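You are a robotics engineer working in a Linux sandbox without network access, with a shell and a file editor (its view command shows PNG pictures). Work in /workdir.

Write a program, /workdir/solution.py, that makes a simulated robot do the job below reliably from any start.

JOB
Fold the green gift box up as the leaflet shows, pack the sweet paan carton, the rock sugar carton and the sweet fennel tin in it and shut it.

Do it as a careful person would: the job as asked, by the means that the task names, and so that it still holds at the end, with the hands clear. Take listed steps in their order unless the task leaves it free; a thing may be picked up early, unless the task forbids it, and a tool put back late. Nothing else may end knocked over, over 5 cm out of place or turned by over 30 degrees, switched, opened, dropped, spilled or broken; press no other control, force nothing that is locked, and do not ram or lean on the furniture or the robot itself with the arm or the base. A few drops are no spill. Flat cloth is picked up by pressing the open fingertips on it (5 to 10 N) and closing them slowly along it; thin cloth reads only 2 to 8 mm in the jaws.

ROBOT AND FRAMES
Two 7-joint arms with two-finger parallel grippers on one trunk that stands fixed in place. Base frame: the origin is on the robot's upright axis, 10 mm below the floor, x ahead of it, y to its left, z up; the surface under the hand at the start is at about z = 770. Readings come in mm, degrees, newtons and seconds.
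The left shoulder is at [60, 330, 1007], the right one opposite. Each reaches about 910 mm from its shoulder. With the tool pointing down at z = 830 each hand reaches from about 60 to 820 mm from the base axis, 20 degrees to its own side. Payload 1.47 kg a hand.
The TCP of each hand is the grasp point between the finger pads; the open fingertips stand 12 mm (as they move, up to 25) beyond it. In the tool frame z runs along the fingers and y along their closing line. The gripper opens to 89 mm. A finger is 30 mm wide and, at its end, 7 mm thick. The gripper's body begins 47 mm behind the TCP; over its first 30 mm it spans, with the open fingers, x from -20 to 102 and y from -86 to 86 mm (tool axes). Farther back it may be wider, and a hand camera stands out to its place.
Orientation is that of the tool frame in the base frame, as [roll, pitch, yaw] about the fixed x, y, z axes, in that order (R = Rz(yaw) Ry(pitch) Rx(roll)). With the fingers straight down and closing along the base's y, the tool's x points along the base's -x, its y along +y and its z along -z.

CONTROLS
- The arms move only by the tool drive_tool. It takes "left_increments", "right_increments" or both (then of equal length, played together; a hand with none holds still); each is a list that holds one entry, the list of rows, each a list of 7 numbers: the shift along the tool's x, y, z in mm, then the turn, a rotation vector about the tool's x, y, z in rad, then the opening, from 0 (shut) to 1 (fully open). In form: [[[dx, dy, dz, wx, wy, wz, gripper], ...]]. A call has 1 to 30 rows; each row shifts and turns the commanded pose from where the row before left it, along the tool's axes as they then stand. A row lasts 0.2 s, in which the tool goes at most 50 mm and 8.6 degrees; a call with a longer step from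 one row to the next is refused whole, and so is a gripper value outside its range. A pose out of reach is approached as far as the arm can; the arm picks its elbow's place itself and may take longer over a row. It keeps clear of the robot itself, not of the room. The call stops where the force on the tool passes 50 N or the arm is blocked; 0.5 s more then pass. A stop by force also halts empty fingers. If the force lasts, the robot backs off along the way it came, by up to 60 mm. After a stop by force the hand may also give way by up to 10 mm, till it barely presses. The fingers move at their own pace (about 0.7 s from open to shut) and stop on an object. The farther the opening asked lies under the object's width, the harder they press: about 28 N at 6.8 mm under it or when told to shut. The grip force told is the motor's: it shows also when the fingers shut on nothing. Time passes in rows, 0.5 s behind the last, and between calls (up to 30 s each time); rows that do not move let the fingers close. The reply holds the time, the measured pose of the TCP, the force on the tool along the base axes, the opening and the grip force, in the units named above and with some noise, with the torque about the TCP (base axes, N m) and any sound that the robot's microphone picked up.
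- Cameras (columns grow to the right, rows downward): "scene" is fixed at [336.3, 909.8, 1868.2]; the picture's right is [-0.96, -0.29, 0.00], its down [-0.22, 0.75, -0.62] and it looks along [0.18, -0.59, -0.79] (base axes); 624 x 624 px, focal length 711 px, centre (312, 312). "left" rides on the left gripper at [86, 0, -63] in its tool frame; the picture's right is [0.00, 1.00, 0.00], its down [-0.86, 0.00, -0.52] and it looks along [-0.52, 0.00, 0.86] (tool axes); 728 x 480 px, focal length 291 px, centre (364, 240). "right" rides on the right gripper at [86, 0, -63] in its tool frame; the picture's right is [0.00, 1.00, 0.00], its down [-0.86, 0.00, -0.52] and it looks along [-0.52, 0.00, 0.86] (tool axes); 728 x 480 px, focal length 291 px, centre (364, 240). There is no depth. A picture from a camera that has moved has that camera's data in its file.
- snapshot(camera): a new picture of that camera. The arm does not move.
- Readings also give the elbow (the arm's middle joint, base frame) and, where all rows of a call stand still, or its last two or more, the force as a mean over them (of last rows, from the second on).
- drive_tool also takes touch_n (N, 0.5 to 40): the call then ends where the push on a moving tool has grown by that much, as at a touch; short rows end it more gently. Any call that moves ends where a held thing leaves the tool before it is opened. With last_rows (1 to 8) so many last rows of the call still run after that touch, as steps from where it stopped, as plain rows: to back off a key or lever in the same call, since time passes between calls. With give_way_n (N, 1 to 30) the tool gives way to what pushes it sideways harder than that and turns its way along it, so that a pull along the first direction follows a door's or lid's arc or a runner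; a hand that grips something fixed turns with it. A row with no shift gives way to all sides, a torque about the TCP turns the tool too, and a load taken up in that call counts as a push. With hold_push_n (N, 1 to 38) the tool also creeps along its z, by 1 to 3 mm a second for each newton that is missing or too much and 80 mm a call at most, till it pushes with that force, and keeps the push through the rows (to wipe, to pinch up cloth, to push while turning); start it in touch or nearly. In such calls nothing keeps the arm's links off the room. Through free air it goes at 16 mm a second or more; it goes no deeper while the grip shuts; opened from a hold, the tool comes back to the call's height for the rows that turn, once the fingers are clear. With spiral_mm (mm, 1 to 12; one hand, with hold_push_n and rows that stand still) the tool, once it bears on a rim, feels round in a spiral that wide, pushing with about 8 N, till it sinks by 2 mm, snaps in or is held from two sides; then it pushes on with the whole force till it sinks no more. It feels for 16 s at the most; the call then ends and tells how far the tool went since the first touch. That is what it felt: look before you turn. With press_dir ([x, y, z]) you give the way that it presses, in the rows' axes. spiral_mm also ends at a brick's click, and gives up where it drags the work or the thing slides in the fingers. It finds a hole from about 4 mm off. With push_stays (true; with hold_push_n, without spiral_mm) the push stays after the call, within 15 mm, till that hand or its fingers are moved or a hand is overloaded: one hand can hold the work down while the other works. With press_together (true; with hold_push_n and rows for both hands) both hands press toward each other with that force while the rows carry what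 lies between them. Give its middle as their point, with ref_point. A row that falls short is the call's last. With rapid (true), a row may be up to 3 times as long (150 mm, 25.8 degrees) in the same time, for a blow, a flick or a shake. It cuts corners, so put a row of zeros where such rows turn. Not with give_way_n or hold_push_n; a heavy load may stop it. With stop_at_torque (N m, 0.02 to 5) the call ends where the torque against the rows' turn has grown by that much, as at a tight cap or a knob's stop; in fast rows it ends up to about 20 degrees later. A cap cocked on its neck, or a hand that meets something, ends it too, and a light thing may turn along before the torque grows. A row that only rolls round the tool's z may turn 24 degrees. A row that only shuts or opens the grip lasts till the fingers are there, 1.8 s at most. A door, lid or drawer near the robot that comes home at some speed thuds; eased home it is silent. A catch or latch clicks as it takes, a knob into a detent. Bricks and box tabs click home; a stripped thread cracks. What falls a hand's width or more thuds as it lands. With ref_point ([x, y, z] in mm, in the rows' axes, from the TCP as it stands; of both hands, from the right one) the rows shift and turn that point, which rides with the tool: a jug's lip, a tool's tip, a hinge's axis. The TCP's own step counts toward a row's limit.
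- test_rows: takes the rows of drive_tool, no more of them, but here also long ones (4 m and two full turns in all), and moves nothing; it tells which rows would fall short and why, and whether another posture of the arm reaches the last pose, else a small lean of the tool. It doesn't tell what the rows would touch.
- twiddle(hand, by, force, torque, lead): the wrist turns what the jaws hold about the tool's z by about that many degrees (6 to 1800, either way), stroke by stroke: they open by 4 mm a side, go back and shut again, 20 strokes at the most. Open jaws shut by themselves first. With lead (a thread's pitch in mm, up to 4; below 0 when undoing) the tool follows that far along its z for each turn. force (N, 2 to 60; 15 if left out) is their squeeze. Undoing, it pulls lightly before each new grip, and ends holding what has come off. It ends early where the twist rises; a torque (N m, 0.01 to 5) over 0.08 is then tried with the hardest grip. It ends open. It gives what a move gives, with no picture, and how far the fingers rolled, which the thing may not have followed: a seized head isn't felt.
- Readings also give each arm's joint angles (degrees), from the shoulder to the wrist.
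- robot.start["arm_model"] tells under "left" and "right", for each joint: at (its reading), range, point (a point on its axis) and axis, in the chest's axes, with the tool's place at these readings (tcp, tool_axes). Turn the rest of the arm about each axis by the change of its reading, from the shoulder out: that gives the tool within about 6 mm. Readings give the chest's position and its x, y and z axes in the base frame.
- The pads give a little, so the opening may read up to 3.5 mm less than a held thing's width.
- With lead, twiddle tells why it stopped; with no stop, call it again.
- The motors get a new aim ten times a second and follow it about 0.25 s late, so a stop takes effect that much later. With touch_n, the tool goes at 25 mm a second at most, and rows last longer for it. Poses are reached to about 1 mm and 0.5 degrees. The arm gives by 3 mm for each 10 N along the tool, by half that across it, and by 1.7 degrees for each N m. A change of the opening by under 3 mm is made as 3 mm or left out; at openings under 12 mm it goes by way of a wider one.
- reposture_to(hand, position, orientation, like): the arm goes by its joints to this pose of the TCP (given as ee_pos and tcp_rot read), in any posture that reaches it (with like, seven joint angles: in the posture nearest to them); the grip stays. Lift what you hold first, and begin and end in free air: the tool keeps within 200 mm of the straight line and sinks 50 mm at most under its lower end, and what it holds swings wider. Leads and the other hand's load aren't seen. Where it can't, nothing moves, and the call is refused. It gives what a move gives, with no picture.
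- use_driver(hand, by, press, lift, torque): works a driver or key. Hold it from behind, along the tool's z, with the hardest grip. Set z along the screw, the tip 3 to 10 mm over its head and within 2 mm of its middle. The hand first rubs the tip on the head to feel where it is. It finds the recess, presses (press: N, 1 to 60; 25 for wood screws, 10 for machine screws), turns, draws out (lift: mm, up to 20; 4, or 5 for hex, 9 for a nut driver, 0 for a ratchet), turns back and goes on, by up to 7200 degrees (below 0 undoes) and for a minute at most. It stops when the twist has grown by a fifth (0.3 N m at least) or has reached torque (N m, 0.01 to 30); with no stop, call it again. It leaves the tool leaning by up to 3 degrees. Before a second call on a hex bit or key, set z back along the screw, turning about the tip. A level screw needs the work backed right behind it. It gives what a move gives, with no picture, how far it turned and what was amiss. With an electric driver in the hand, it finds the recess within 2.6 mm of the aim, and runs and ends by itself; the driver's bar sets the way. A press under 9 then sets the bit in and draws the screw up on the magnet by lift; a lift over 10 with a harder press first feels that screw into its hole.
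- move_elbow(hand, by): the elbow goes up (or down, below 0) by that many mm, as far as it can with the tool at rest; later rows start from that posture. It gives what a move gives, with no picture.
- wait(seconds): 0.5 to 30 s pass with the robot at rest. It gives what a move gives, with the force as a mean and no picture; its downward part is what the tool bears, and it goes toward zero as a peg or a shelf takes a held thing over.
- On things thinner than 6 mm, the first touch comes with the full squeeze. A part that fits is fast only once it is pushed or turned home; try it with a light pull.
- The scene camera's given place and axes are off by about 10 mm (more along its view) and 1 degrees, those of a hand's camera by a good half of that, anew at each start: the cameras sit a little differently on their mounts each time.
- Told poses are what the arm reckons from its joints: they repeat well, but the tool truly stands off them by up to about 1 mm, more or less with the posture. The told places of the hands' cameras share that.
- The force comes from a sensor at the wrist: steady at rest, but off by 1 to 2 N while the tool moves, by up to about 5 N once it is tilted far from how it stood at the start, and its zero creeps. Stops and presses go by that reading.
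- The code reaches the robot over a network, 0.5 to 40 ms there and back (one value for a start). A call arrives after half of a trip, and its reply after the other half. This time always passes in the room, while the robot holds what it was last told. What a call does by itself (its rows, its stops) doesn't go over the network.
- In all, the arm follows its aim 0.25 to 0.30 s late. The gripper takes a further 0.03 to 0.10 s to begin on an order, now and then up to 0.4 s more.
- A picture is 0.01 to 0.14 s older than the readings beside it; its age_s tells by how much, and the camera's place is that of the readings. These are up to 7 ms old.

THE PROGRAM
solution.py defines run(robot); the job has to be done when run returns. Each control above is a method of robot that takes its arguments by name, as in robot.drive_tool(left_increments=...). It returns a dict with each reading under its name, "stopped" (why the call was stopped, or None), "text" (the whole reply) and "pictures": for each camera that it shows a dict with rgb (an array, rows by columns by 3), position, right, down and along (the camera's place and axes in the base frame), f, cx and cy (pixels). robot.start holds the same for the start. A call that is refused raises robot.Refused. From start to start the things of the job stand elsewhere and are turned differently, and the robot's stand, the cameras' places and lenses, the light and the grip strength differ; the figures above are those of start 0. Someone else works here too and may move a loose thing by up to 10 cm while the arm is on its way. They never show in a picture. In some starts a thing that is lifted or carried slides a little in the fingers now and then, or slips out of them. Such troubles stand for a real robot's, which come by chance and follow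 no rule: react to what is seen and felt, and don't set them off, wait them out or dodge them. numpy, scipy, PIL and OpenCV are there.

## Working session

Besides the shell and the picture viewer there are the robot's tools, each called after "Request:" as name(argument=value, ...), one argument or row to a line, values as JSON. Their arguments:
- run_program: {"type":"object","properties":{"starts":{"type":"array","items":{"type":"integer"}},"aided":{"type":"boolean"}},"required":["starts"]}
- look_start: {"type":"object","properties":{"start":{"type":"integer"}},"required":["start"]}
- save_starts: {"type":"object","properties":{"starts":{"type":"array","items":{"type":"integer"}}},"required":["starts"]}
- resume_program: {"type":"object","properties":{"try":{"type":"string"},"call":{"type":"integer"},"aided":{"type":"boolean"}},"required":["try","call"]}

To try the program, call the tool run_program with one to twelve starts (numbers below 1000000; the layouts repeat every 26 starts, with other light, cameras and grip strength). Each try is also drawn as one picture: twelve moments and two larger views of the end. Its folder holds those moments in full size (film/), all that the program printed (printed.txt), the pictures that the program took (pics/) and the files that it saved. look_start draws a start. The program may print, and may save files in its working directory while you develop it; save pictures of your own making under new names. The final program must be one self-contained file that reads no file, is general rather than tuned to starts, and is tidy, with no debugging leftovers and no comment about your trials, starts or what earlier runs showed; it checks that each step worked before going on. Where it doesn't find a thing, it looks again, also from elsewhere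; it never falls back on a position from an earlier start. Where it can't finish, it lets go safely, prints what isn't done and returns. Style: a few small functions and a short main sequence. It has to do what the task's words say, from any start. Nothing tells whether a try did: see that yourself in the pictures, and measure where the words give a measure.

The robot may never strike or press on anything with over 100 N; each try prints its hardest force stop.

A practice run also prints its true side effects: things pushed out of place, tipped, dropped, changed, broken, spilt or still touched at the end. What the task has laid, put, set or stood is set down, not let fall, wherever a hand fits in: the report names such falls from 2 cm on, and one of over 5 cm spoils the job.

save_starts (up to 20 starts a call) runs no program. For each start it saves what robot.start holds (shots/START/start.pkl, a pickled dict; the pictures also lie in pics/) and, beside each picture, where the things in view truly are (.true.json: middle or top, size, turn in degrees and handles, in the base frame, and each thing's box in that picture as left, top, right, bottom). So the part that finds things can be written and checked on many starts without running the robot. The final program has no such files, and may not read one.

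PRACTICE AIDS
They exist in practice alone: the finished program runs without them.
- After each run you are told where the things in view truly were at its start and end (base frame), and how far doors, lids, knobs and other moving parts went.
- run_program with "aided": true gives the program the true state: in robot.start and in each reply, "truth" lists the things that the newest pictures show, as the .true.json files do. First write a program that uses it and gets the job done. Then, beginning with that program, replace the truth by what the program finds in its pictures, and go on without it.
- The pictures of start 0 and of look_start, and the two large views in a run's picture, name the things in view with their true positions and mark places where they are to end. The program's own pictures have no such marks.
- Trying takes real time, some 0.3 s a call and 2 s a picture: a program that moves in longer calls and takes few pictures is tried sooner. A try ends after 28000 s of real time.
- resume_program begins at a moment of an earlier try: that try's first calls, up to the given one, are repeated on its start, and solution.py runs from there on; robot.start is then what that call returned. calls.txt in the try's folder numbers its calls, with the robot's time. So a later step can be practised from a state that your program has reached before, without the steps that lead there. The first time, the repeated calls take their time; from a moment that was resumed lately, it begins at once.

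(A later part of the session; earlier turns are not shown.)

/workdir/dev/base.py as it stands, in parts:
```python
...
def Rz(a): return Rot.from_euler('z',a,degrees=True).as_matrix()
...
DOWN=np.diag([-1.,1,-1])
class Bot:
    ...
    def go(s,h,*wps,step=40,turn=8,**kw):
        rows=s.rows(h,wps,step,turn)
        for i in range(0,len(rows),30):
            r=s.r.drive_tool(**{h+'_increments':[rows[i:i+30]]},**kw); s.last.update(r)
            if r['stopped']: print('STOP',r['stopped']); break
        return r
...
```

View /workdir/tmp/m.jpg

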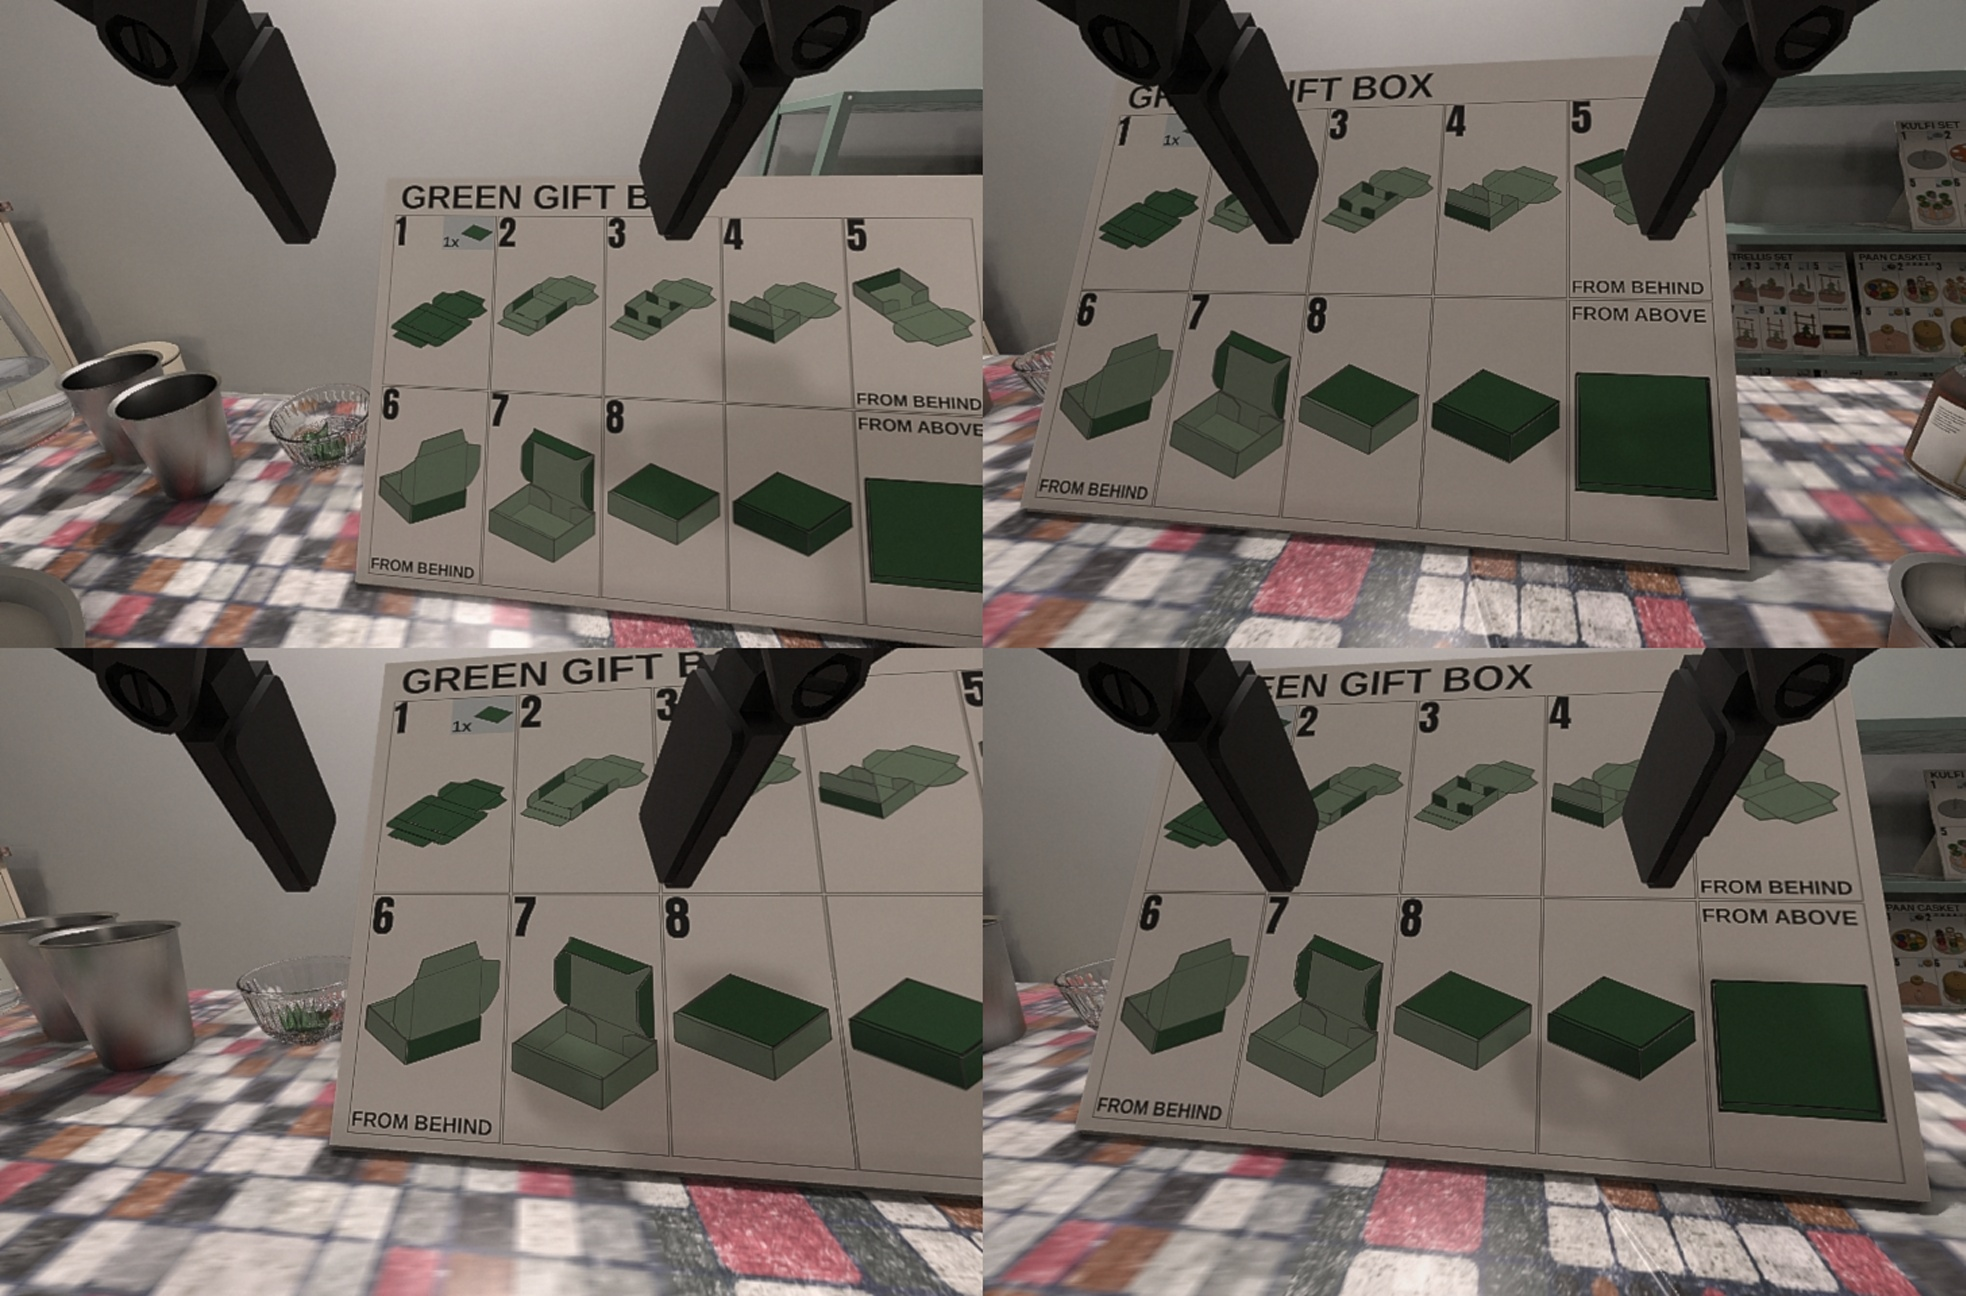

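View /workdir/tmp/m2.jpg

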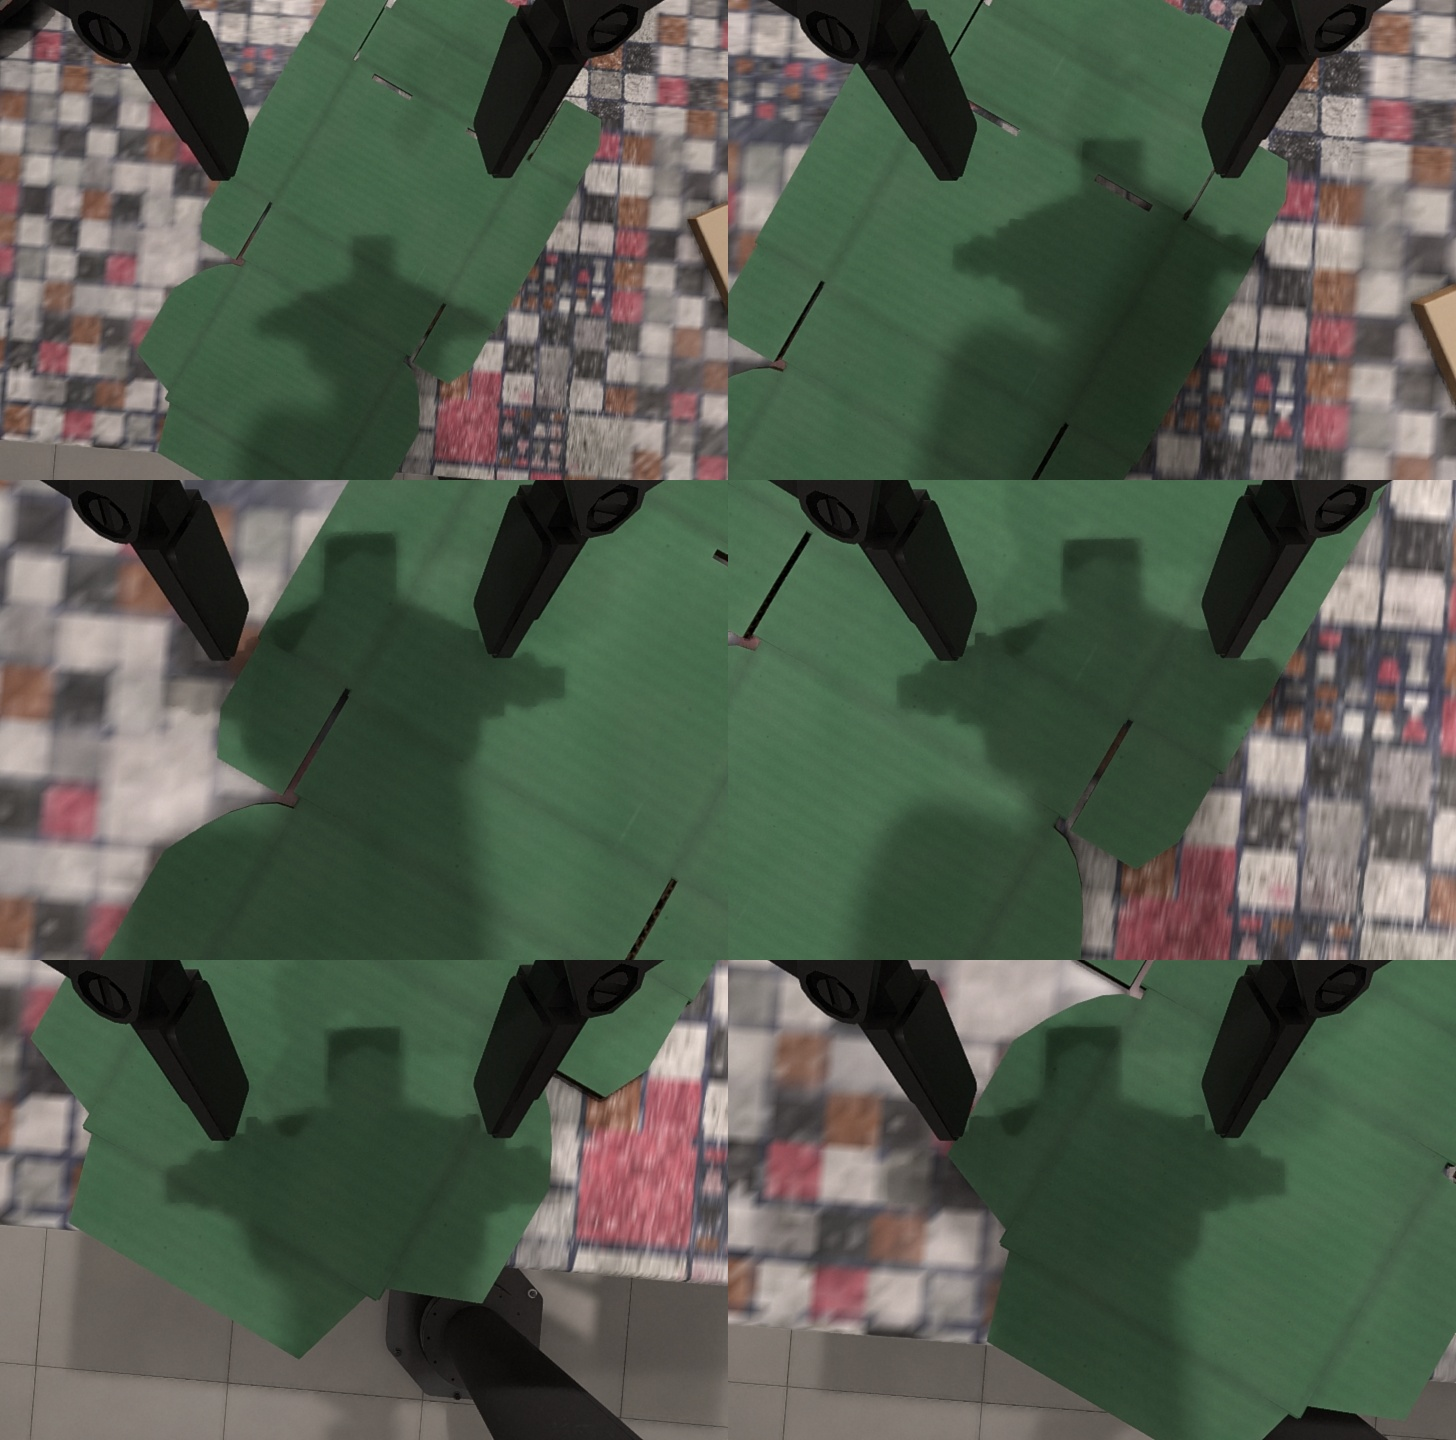

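View /workdir/tmp/m3.jpg

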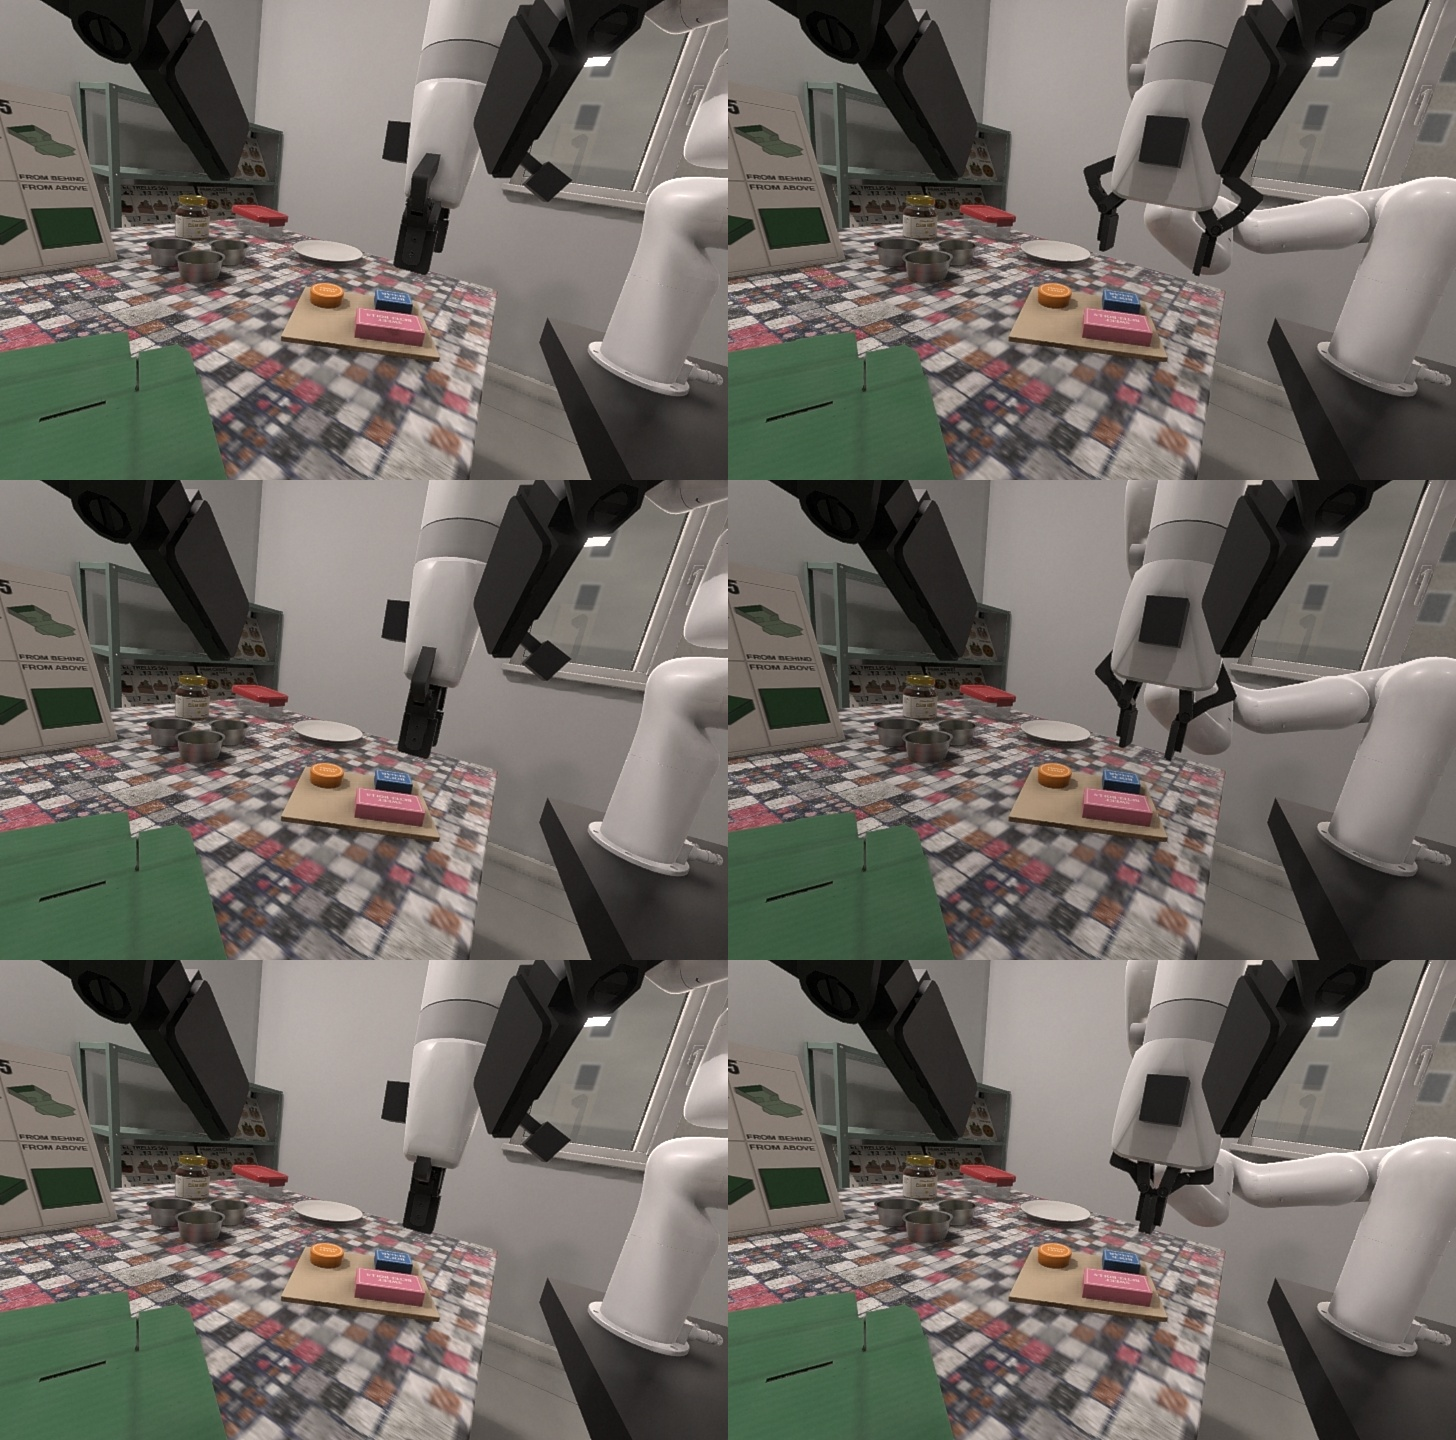

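```bash
cd /workdir; cat > tmp/rect.py <<'E'
import json,cv2,numpy as np
def load(f):
    c=json.load(open(f.replace('.png','.json'))); c={k:np.array(v) for k,v in c.items()}; c['bgr']=cv2.imread(f); return c
def proj(c,P):
    d=P-c['position']; z=d@c['along']; return np.stack([c['cx']+c['f']*(d@c['right'])/z, c['cy']+c['f']*(d@c['down'])/z],-1)
def rect(c,C,yaw,z,s=3,xr=(-160,160),yr=(-200,320)):
    xs=np.arange(xr[0],xr[1],1/s); ys=np.arange(yr[1],yr[0],-1/s); X,Y=np.meshgrid(xs,ys); a=np.radians(yaw)
    P=np.stack([C[0]+X*np.cos(a)-Y*np.sin(a),C[1]+X*np.sin(a)+Y*np.cos(a),X*0+z],-1)
    uv=proj(c,P).astype(np.float32)-0.5
    return cv2.remap(c['bgr'],uv[...,0],uv[...,1],cv2.INTER_CUBIC)
if __name__=='__main__':
    ims=[]
    for f in ['018','022']:
        im=rect(load(f'runs/004_start0/pics/{f}_left.png'),[575.7,216.8],59.4,773)
        ims.append(im)
    a=rect(load(f'runs/004_start0/pics/035_left.png'),[575.7,216.8],59.4,773); ims[1][:600]=a[:600]
    for im in ims:
        for x in range(-160,160,20):
            for y in range(-200,320,20):
                cv2.circle(im,((x+160)*3,(320-y)*3),1+(x%100==0 and y%100==0)*2,(0,255,255),-1)
    cv2.imwrite('tmp/m.jpg',np.hstack(ims))
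E
python3 tmp/rect.py
```

```text
(no output)
```

View /workdir/tmp/m.jpg

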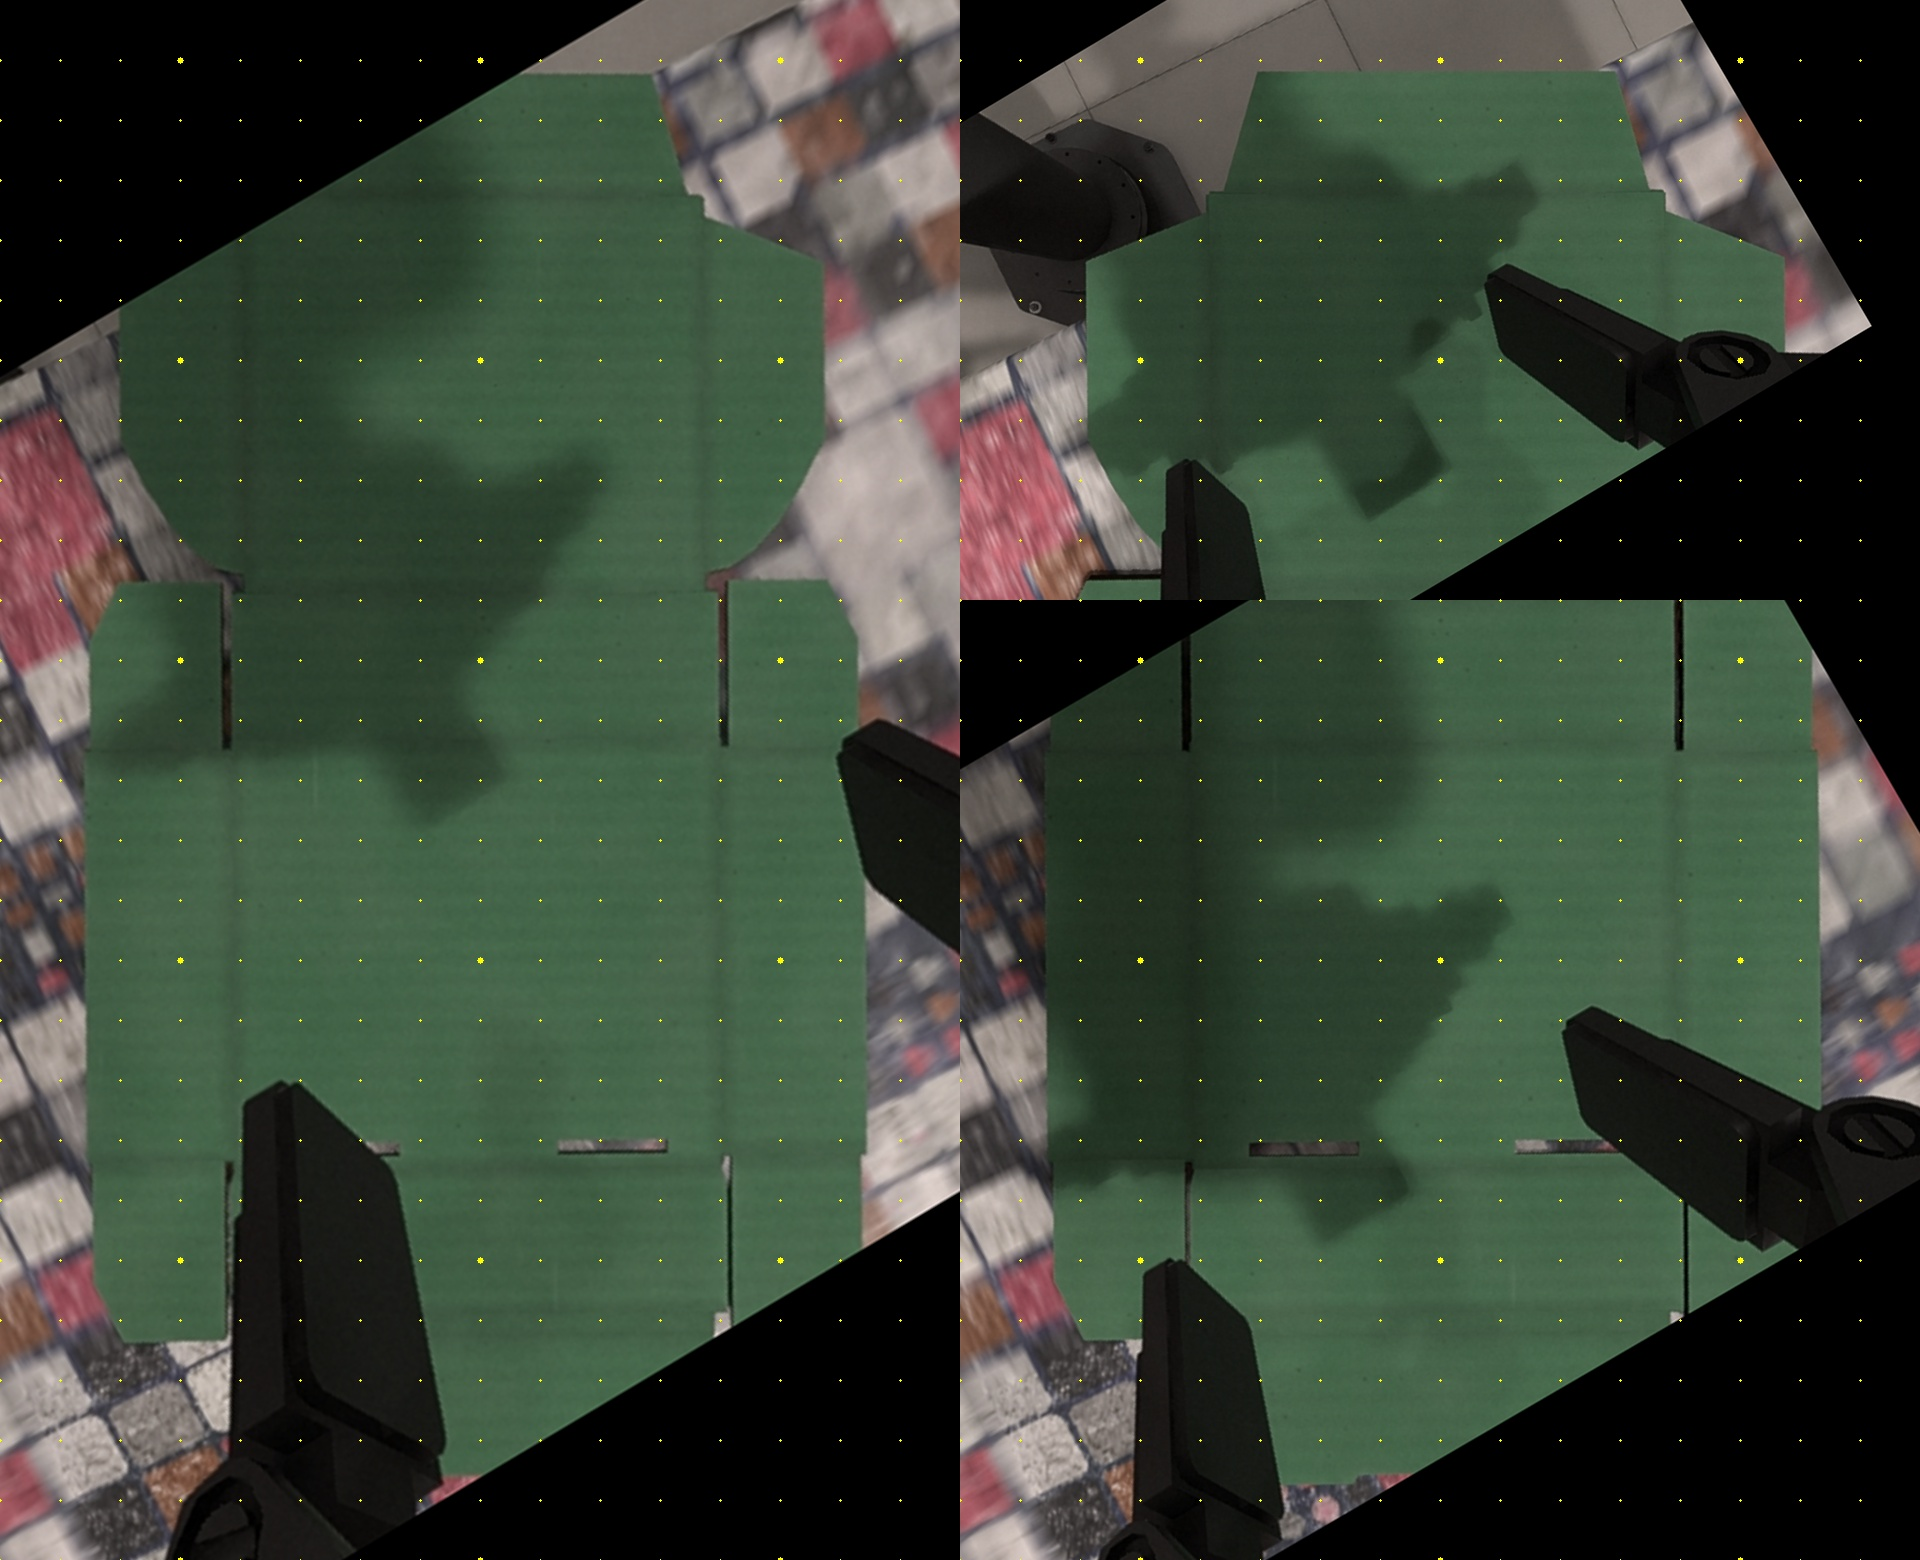

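```bash
cd /workdir
cat > dev/t3.py <<'E'
def tr(r,pat='gift box'):
    out=[]
    for t in r['truth']:
        if pat in t['name']:
            n=t['name'].replace('green gift box','').strip() or 'BOX'
            if 'now' in t: out.append(f"{n}:{t['now']:.0f}")
            elif 'centre' in t: out.append(f"{n}:{t['centre']} yaw {t['yaw']} tilt {t.get('tilt')}")
    return ' | '.join(out)
def run(robot):
    b=Bot(robot)
    def show(tag,r):
        b.last.update(r)
        print(tag,r['time_s'],r['left_ee_pos'],r['left_tcp_rot'],r['left_ft_force'],r['left_torque'],r['left_width'],r['stopped'],tr(r)[:50])
    print(type(robot.start['truth']), str(robot.start['truth'])[:300])
    show('above',b.go('left',([563,217,800],Rz(200-60)@DOWN,None)))
    show('above',b.go('left',([563,217,790],Rz(200)@DOWN,None)))
    show('wait',robot.wait(seconds=0.5))
    show('wait',robot.wait(seconds=0.5))
    r=b.go('left',([563,217,760],None,None),step=2,touch_n=3); show('touch',r); print(r['text'])
    show('wait',robot.wait(seconds=0.5))
    Z=[0,0,0,0,0,0,1]
    for i in range(3):
        show('push',robot.drive_tool(left_increments=[[[0,0,1,0,0,0,1]]]))
    show('zero',robot.drive_tool(left_increments=[[Z,Z]]))
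    show('zero',robot.drive_tool(left_increments=[[Z,Z]]))
    show('other',robot.drive_tool(right_increments=[[Z,Z]]))
    show('wait',robot.wait(seconds=3))
    show('slide',robot.drive_tool(left_increments=[[[-10,0,0,0,0,0,1]]*5]))
    show('zero',robot.drive_tool(left_increments=[[Z,Z]]))
    show('turn',robot.drive_tool(left_increments=[[[0,0,0,0,0,0.0785,1]]*10]))
    show('zero',robot.drive_tool(left_increments=[[Z,Z]]))
    r=robot.drive_tool(left_increments=[[[0,0,0,0,0,0.0785,1]]*10],hold_push_n=8); show('turnhold',r); print(r['text'])
    show('zero',robot.drive_tool(left_increments=[[Z,Z]]))
    r=robot.snapshot(camera='scene'); print(r.keys())
E
cat dev/base.py dev/t3.py > solution.py
```

```text
(no output)
```

Request:
run_program(
  starts=[9],
  aided=true,
)

```text
start 9: the program ran to its end; ended at 30 s after 20 calls; force stops 0; side effects: giftbox is still touched; giftbox back is still touched; picture: runs/005_start9/film.png
truly, at the start (base frame, mm): green gift box middle [563.0, 159.0, 759.0], turned -2.0 degrees; sweet paan carton middle [508.0, -202.0, 776.0], turned 73.0 degrees; green gift box inside top [563.0, 161.0, 761.0], turned -2.0 degrees; rock sugar carton middle [582.0, -240.0, 776.0], turned 73.0 degrees; sweet fennel tin middle [604.0, -134.0, 776.0], turned 73.0 degrees; sweets board middle [556.0, -180.0, 762.0], turned 73.0 degrees; green gift box left side middle [457.0, 163.0, 759.0], turned to -0.0 degrees (shut 90.0, open 0.0); green gift box left back ear middle [461.0, 259.0, 759.0], turned to 0.0 degrees (shut 90.0, open 0.0); green gift box left front ear middle [453.0, 66.0, 759.0], turned to -0.0 degrees (shut 90.0, open 0.0); green gift box back wall middle [567.0, 255.0, 759.0], turned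 to -0.0 degrees (shut 90.0, open 0.0); green gift box front wall middle [559.0, 63.0, 759.0], turned to -0.0 degrees (shut 90.0, open 0.0); green gift box wall top middle [558.0, 35.0, 759.0], turned to -0.0 degrees (shut 90.0, open 0.0); green gift box inner wall middle [557.0, 7.0, 759.0], turned to 0.0 degrees (shut 90.0, open 0.0); green gift box left lid wing middle [475.0, 353.0, 759.0], turned to 0.0 degrees (shut 90.0, open 0.0); green gift box lid middle [571.0, 346.0, 759.0], turned to 0.0 degrees (shut 90.0, open 0.0); green gift box right side middle [669.0, 155.0, 759.0], turned to -0.0 degrees (shut 90.0, open 0.0)
truly, at the end (base frame, mm): green gift box middle [521.0, 155.0, 759.0], turned -5.0 degrees; sweet paan carton middle [508.0, -202.0, 776.0], turned 73.0 degrees; green gift box inside top [521.0, 156.0, 761.0], turned -5.0 degrees; rock sugar carton middle [582.0, -240.0, 776.0], turned 73.0 degrees; sweet fennel tin middle [604.0, -134.0, 776.0], turned 73.0 degrees; green gift box back wall middle [529.0, 251.0, 759.0], turned to 0.0 degrees (shut 90.0, open 0.0); green gift box left side middle [415.0, 163.0, 759.0], turned to 0.0 degrees (shut 90.0, open 0.0); green gift box left back ear middle [423.0, 259.0, 759.0], turned to 0.0 degrees (shut 90.0, open 0.0); green gift box right side middle [627.0, 146.0, 759.0], turned to 0.0 degrees (shut 90.0, open 0.0); green gift box right back ear middle [634.0, 241.0, 759.0], turned to 0.0 degrees (shut 90.0, open 0.0); green gift box front wall middle [513.0, 59.0, 759.0], turned to 0.0 degrees (shut 90.0, open 0.0); green gift box lid middle [536.0, 341.0, 759.0], turned to -0.0 degrees (shut 90.0, open 0.0); green gift box wall top middle [510.0, 31.0, 759.0], turned to 0.0 degrees (shut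 90.0, open 0.0); green gift box left front ear middle [407.0, 66.0, 759.0], turned to 0.0 degrees (shut 90.0, open 0.0); green gift box left lid wing middle [441.0, 352.0, 759.0], turned to 0.0 degrees (shut 90.0, open 0.0); green gift box right lid wing middle [632.0, 336.0, 759.0], turned to 0.0 degrees (shut 90.0, open 0.0)
truly, parts that move: green gift box left side turns from 90 (shut) to 0 (open) degrees: -0 at the start, -0 to -0 on the way, 0 at the end; green gift box left back ear turns from 90 (shut) to 0 (open) degrees: 0 at the start, 0 to 0 on the way, 0 at the end; green gift box left front ear turns from 90 (shut) to 0 (open) degrees: -0 at the start, -0 to -0 on the way, 0 at the end; green gift box back wall turns from 90 (shut) to 0 (open) degrees: -0 at the start, -0 to -0 on the way, 0 at the end; green gift box front wall turns from 90 (shut) to 0 (open) degrees: -0 at the start, -0 to -0 on the way, 0 at the end; green gift box wall top turns from 90 (shut) to 0 (open) degrees: -0 at the start, -0 to -0 on the way, 0 at the end; green gift box inner wall turns from 90 (shut) to 0 (open) degrees: 0 at the start, 0 to 0 on the way, 0 at the end; green gift box left lid wing turns from 90 (shut) to 0 (open) degrees: 0 at the start, 0 to 0 on the way, 0 at the end
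 759.0] yaw -2.0 tilt 0 | back w
push 14.3 [562.2, 216.4, 772.9] [180.0, 0.0, 20.0] [-2.4, 1.0, 7.1] [-0.03, 0.09, 0.01] 89.1 None BOX:[563.0, 159.0, 759.0] yaw -2.0 tilt 0 | back w
zero 15.2 [562.2, 216.4, 772.9] [180.0, 0.0, 20.0] [-2.4, 0.8, 7.4] [0.0, 0.07, 0.02] 89.1 None BOX:[564.0, 159.0, 759.0] yaw -2.0 tilt 0 | back w
zero 16.2 [562.2, 216.4, 772.9] [180.0, -0.1, 20.0] [-2.1, 0.9, 7.1] [-0.02, 0.12, 0.0] 89.1 None BOX:[564.0, 159.0, 759.0] yaw -2.0 tilt 0 | back w
other 17.1 [562.3, 216.3, 772.9] [180.0, -0.1, 20.0] [-2.3, 0.9, 7.3] [-0.03, 0.08, 0.02] 89.1 None BOX:[564.0, 159.0, 759.0] yaw -2.0 tilt 0 | back w
wait 20.6 [562.3, 216.3, 772.9] [180.0, -0.1, 20.0] [-1.9, 0.8, 7.1] [-0.02, 0.11, 0.01] 89.1 None BOX:[564.0, 159.0, 759.0] yaw -2.0 tilt 0 | back w
slide 22.2 [517.7, 200.0, 773.1] [179.9, -0.2, 20.0] [1.9, 1.0, 4.7] [0.02, 0.05, -0.02] 89.1 None BOX:[528.0, 145.0, 759.0] yaw -1.0 tilt 0 | back w
zero 23.2 [517.6, 199.9, 773.1] [179.9, -0.2, 20.0] [2.0, 0.8, 4.9] [0.04, 0.05, -0.01] 89.1 None BOX:[528.0, 145.0, 759.0] yaw -1.0 tilt 0 | back w
turn 25.7 [516.4, 199.8, 772.5] [179.6, -0.2, -24.8] [0.6, -0.8, 5.2] [-0.04, 0.08, 0.16] 89.1 None BOX:[526.0, 146.0, 759.0] yaw -2.0 tilt 0 | back w
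zero 26.7 [516.3, 199.8, 772.5] [179.6, -0.3, -24.8] [0.6, -0.9, 5.5] [-0.01, 0.06, 0.15] 89.1 None BOX:[526.0, 146.0, 759.0] yaw -2.0 tilt 0 | back w
turnhold 29.2 [516.6, 198.1, 772.5] [179.6, -0.3, -69.3] [-1.0, -0.6, 8.1] [-0.06, 0.07, 0.24] 89.5 None BOX:[521.0, 155.0, 759.0] yaw -5.0 tilt 0 | back w
time_s: 29.2
left_ee_pos: [516.6, 198.1, 772.5]
left_tcp_rot: [179.6, -0.3, -69.3]
left_ft_force: [-1.0, -0.6, 8.1]
left_torque: [-0.06, 0.07, 0.24]
left_width: 89.5
left_grip_force: 1.0
left_joint angles: [36.7, 21.2, -20.4, 127.0, 13.9, 33.9, -63.4]
left_elbow: [192.8, 253.8, 1262.2]
right_ee_pos: [460.6, -174.1, 1016.6]
right_tcp_rot: [180.0, 0.0, 180.0]
right_ft_force: [0.3, -0.1, 0.1]
right_torque: [0.01, 0.04, -0.01]
right_width: 88.9
right_grip_force: 0.0
right_joint angles: [99.0, -27.7, -65.5, 117.4, -25.8, 76.3, -137.2]
right_elbow: [125.8, -437.9, 1275.9]
left joints allow a turn about the tool's z of: [160.0, -270.0]
chest position: [-0.0, -0.1, 1006.9]
chest axes: [[1.0, 0.0, 0.0001], [0.0, 1.0, 0.0001], [-0.0001, -0.0001, 1.0]]
zero 30.2 [516.4, 198.2, 772.4] [179.7, -0.4, -69.5] [-0.2, -1.4, 7.7] [0.02, 0.06, 0.19] 89.5 None BOX:[521.0, 155.0, 759.0] yaw -5.0 tilt 0 | back w
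dict_keys(['stopped', 'text', 'taken', 'truth', 'pictures'])
```

```bash
cd /workdir; head -32 runs/005_start9/printed.txt | cut -c1-220 | grep -v '^right'
```

```text
<class 'list'> [{'name': 'green gift box', 'centre': [563.0, 159.0, 759.0], 'size': [163.0, 143.0, 3.0], 'yaw': -2.0, 'tilt': 0, 'foot_top_z': [758.0, 761.0]}, {'name': 'sweet paan carton', 'centre': [508.0, -202.0, 776.
above 4.2 [563.9, 217.0, 801.2] [-179.8, 0.1, -40.1] [0.1, 0.3, 0.4] [-0.05, 0.0, -0.01] 88.9 None BOX:[563.0, 159.0, 759.0] yaw -2.0 tilt 0 | back w
above 6.3 [562.0, 216.9, 789.6] [179.9, 0.0, 20.0] [0.3, -0.1, -0.1] [0.02, 0.04, 0.0] 88.9 None BOX:[563.0, 159.0, 759.0] yaw -2.0 tilt 0 | back w
wait 7.4 [562.8, 216.7, 789.6] [179.9, 0.0, 20.0] [0.3, 0.1, 0.5] [-0.02, 0.05, 0.01] 88.9 None BOX:[563.0, 159.0, 759.0] yaw -2.0 tilt 0 | back w
wait 8.4 [562.7, 216.7, 789.6] [179.9, 0.0, 20.0] [0.5, 0.6, 0.1] [-0.09, 0.07, 0.0] 88.9 None BOX:[563.0, 159.0, 759.0] yaw -2.0 tilt 0 | back w
STOP stopped in row 10 (left hand): the force on the tool changed by as much as was asked; the commanded pose now lies on the row's line, as far along as the tool got
touch 11.0 [562.1, 216.4, 773.1] [180.0, 0.0, 20.0] [0.3, 0.8, 0.6] [-0.09, 0.02, -0.01] 88.9 stopped in row 10 (left hand): the force on the tool changed by as much as was asked; the commanded pose now lies on the row's
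time_s: 11.0
left_ee_pos: [562.1, 216.4, 773.1]
left_tcp_rot: [180.0, 0.0, 20.0]
left_ft_force: [0.3, 0.8, 0.6]
left_torque: [-0.09, 0.02, -0.01]
left_width: 88.9
left_grip_force: 0.1
left_joint angles: [49.4, 32.0, -38.2, 116.8, 29.9, 41.1, 12.2]
left_elbow: [207.9, 207.0, 1234.0]
left joints allow a turn about the tool's z of: [250.0, -180.0]
chest position: [0.1, 0.0, 1006.9]
chest axes: [[1.0, 0.0, 0.0], [0.0, 1.0, 0.0], [0.0, 0.0, 1.0]]
stopped in row 10 (left hand): the force on the tool changed by as much as was asked; the commanded pose now lies on the row's line, as far along as the tool got
wait 12.0 [562.1, 216.4, 773.1] [179.9, 0.0, 20.0] [0.2, 0.7, 0.3] [-0.08, 0.02, 0.0] 88.9 None BOX:[563.0, 159.0, 759.0] yaw -2.0 tilt 0 | back w
push 12.7 [562.1, 216.4, 773.0] [180.0, 0.0, 20.0] [-0.4, 0.6, 2.5] [-0.05, 0.06, 0.01] 88.9 None BOX:[563.0, 159.0, 759.0] yaw -2.0 tilt 0 | back w
push 13.5 [562.2, 216.4, 772.9] [180.0, 0.0, 20.0] [-1.6, 0.7, 5.1] [-0.02, 0.03, 0.01] 88.9 None BOX:[563.0, 159.0, 759.0] yaw -2.0 tilt 0 | back w
push 14.3 [562.2, 216.4, 772.9] [180.0, 0.0, 20.0] [-2.4, 1.0, 7.1] [-0.03, 0.09, 0.01] 89.1 None BOX:[563.0, 159.0, 759.0] yaw -2.0 tilt 0 | back w
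```

```bash
cd /workdir
cat > dev/base.py <<'E'
import numpy as np, cv2, pickle
from scipy.spatial.transform import Rotation as Rot
np.set_printoptions(precision=1, suppress=True, linewidth=200)
L,Rr='left','right'
FULL=88.9
def unit(v):
    v=np.asarray(v,float); return v/np.linalg.norm(v)
def Rz(a): return Rot.from_euler('z',a,degrees=True).as_matrix()
def Ry(a): return Rot.from_euler('y',a,degrees=True).as_matrix()
def Rx(a): return Rot.from_euler('x',a,degrees=True).as_matrix()
def V(*a): return np.array(a,float)
def sin(a): return np.sin(np.radians(a))
def cos(a): return np.cos(np.radians(a))
DOWN=np.diag([-1.,1,-1])
def reach(w): return np.sqrt(55**2-(w/2-9)**2)-29.9
def tool(yaw,lean=0,to=0):
    "fingers down, turned by yaw; the wrist leans by lean degrees toward azimuth to"
    return Rz(to)@Ry(lean)@Rz(yaw-to)@DOWN
def at(point,R,w,off=(0,0,0)):
    "pose that puts the fingertip middle (+off, tool axes) at point"
    return (np.array(point,float)-R@(V(0,0,reach(w))+off),R,w)
def tr(r,pat=''):
    out=[]
    for t in r.get('truth',[]):
        if 'gift box' in t['name']:
            n=t['name'].replace('green gift box','').strip() or 'BOX'
            n=n.replace('left ','L').replace('right ','R').replace('front ','F').replace('back ','B').replace('lid w','w').replace('lid f','f')
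            if 'now' in t:
                if abs(t['now'])>0.5: out.append(f"{n}:{t['now']:.0f}")
            elif 'centre' in t: out.insert(0,f"{[int(x) for x in t['centre']]} y{t['yaw']:.0f} t{t.get('tilt')}")
    return ' '.join(out)
class Bot:
    def __init__(s, robot):
        s.r=robot; s.last=dict(robot.start)
        s.aim={h:(*s.pose(h),min(FULL,s.last[h+'_width'])) for h in (L,Rr)}
    def pose(s,h):
        return np.array(s.last[h+'_ee_pos'],float), Rot.from_euler('xyz',s.last[h+'_tcp_rot'],degrees=True).as_matrix()
    def tip(s,h,off=(0,0,0)):
        p,R=s.pose(h); return p+R@(V(0,0,reach(min(FULL,s.last[h+'_width'])))+off)
    def force(s,h): return np.array(s.last[h+'_ft_force'])
    def path(s,h,wps,step,turn):
        p,R,g=s.aim[h]; out=[]
        for (q,Q,w) in wps:
            rv=Rot.from_matrix(R.T@Q).as_rotvec()
            n=int(max(1,np.ceil(np.linalg.norm(q-p)/step-1e-6),np.ceil(np.degrees(np.linalg.norm(rv))/turn-1e-6)))
            out+=[(p+(q-p)*k/n,R@Rot.from_rotvec(rv*k/n).as_matrix(),g+(w-g)*k/n) for k in range(1,n+1)]
            p,R,g=q,Q,w
        return out
    def move(s,wps,step=40,turn=8,**kw):
        paths={h:s.path(h,w,step,turn) for h,w in wps.items()}
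        n=max(map(len,paths.values()))
        for h in paths: paths[h]+=[paths[h][-1]]*(n-len(paths[h]))
        for i in range(0,n,30):
            part={h:[s.aim[h]]+paths[h][i:i+30] for h in paths}
            rows={h+'_increments':[[[*map(float,a[1].T@(b[0]-a[0])),*map(float,Rot.from_matrix(a[1].T@b[1]).as_rotvec()),float(np.clip(b[2]/FULL,0,1))] for a,b in zip(P,P[1:])]] for h,P in part.items()}
            r=s.r.drive_tool(**rows,**kw); s.last.update(r)
            for h,P in part.items(): s.aim[h]=P[-1]
            extra=[l for l in r['text'].split('\n') if not l.startswith(('time_s','left_','right_','chest','left joints','right joints')) and 'changed by as much' not in l]
            if extra: print('   !!',extra)
            if r['stopped'] or 'out of reach' in r['text']:
                for h,P in part.items():
                    p,R=s.pose(h); best=None
                    for a,c in zip(P,P[1:]):
                        d=c[0]-a[0]; t=np.clip((p-a[0])@d/max(d@d,1e-9),0,1); q=a[0]+t*d
                        Q=a[1]@Rot.from_rotvec(t*Rot.from_matrix(a[1].T@c[1]).as_rotvec()).as_matrix()
                        e=np.linalg.norm(q-p)+np.degrees(Rot.from_matrix(Q.T@R).magnitude())
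                        if best is None or e<best[0]: best=(e,q,Q,c[2])
                    s.aim[h]=best[1:] if best[0]<3 else (p,R,best[3])
                return False
        return True
    def go(s,h,*wps,**kw): return s.move({h:wps},**kw)
    def shift(s,h,d,w=None,**kw):
        p,R,g=s.aim[h]; return s.go(h,(p+d,R,g if w is None else w),**kw)
    def wait(s,t=0.5): s.last.update(s.r.wait(seconds=t))
    def snap(s,c):
        r=s.r.snapshot(camera=c); s.last['truth']=r.get('truth',[]); return r['pictures'][c]
    def show(s,tag,*hs):
        print(f"{s.last['time_s']:.0f}s",tag,*[f"{h[0]}{s.tip(h)} F{s.force(h)} w{s.last[h+'_width']}" for h in hs],tr(s.last))
    def thing(s,n):
        return next((t for t in s.last['truth'] if t['name']==n),None)
E
cat > dev/t4.py <<'E'
def run(robot):
    b=Bot(robot)
    t=b.thing('green gift box'); yaw=t['yaw']; C=V(*t['centre'][:2],758.0); B=Rz(yaw)
    P=lambda *a: C+B@V(*a)
    RH=tool(-170,25,-70); RL=tool(yaw+90,10,yaw+180)
    sg=np.sign(RL[:,1]@B@V(-1,0,0)); w=60; off=V(0,sg*w/2,0)
    b.move({Rr:[at(P(30,-30,150),tool(-90,25,-70),0),at(P(30,-30,15),RH,0)],L:[at(P(-140,100,150),RL,w,off)]})
    b.shift(Rr,V(0,0,-25),step=2,touch_n=3); b.show('touch',Rr)
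    b.shift(Rr,V(0,0,-5)); b.show('hold',Rr)
    b.go(L,at(P(-137,20,10),RL,w,off))
    b.shift(L,V(0,0,-25),step=2,touch_n=2); b.show('touch',L); z0=b.tip(L,off)[2]; print(b.tip(L,off))
    b.shift(L,V(0,0,0.5)); b.show('up',L)
    b.shift(L,B@V(15,0,0),step=1,touch_n=2); b.show('edge',L,Rr); e=B.T@(b.tip(L,off)-C); print(e)
    b.snap(L)
    for a in (0,4,8,12,16,20,25,30):
        r=48.0
        b.go(L,at(P(e[0]+49-r*cos(a),20,e[2]+r*sin(a)),tool(yaw+90,10+a*0.7,yaw+180),w,off),step=2); b.show(f'a{a}',L,Rr)
    b.snap(L); b.snap('scene')
E
cat dev/base.py dev/t4.py > solution.py
```

```text
(no output)
```

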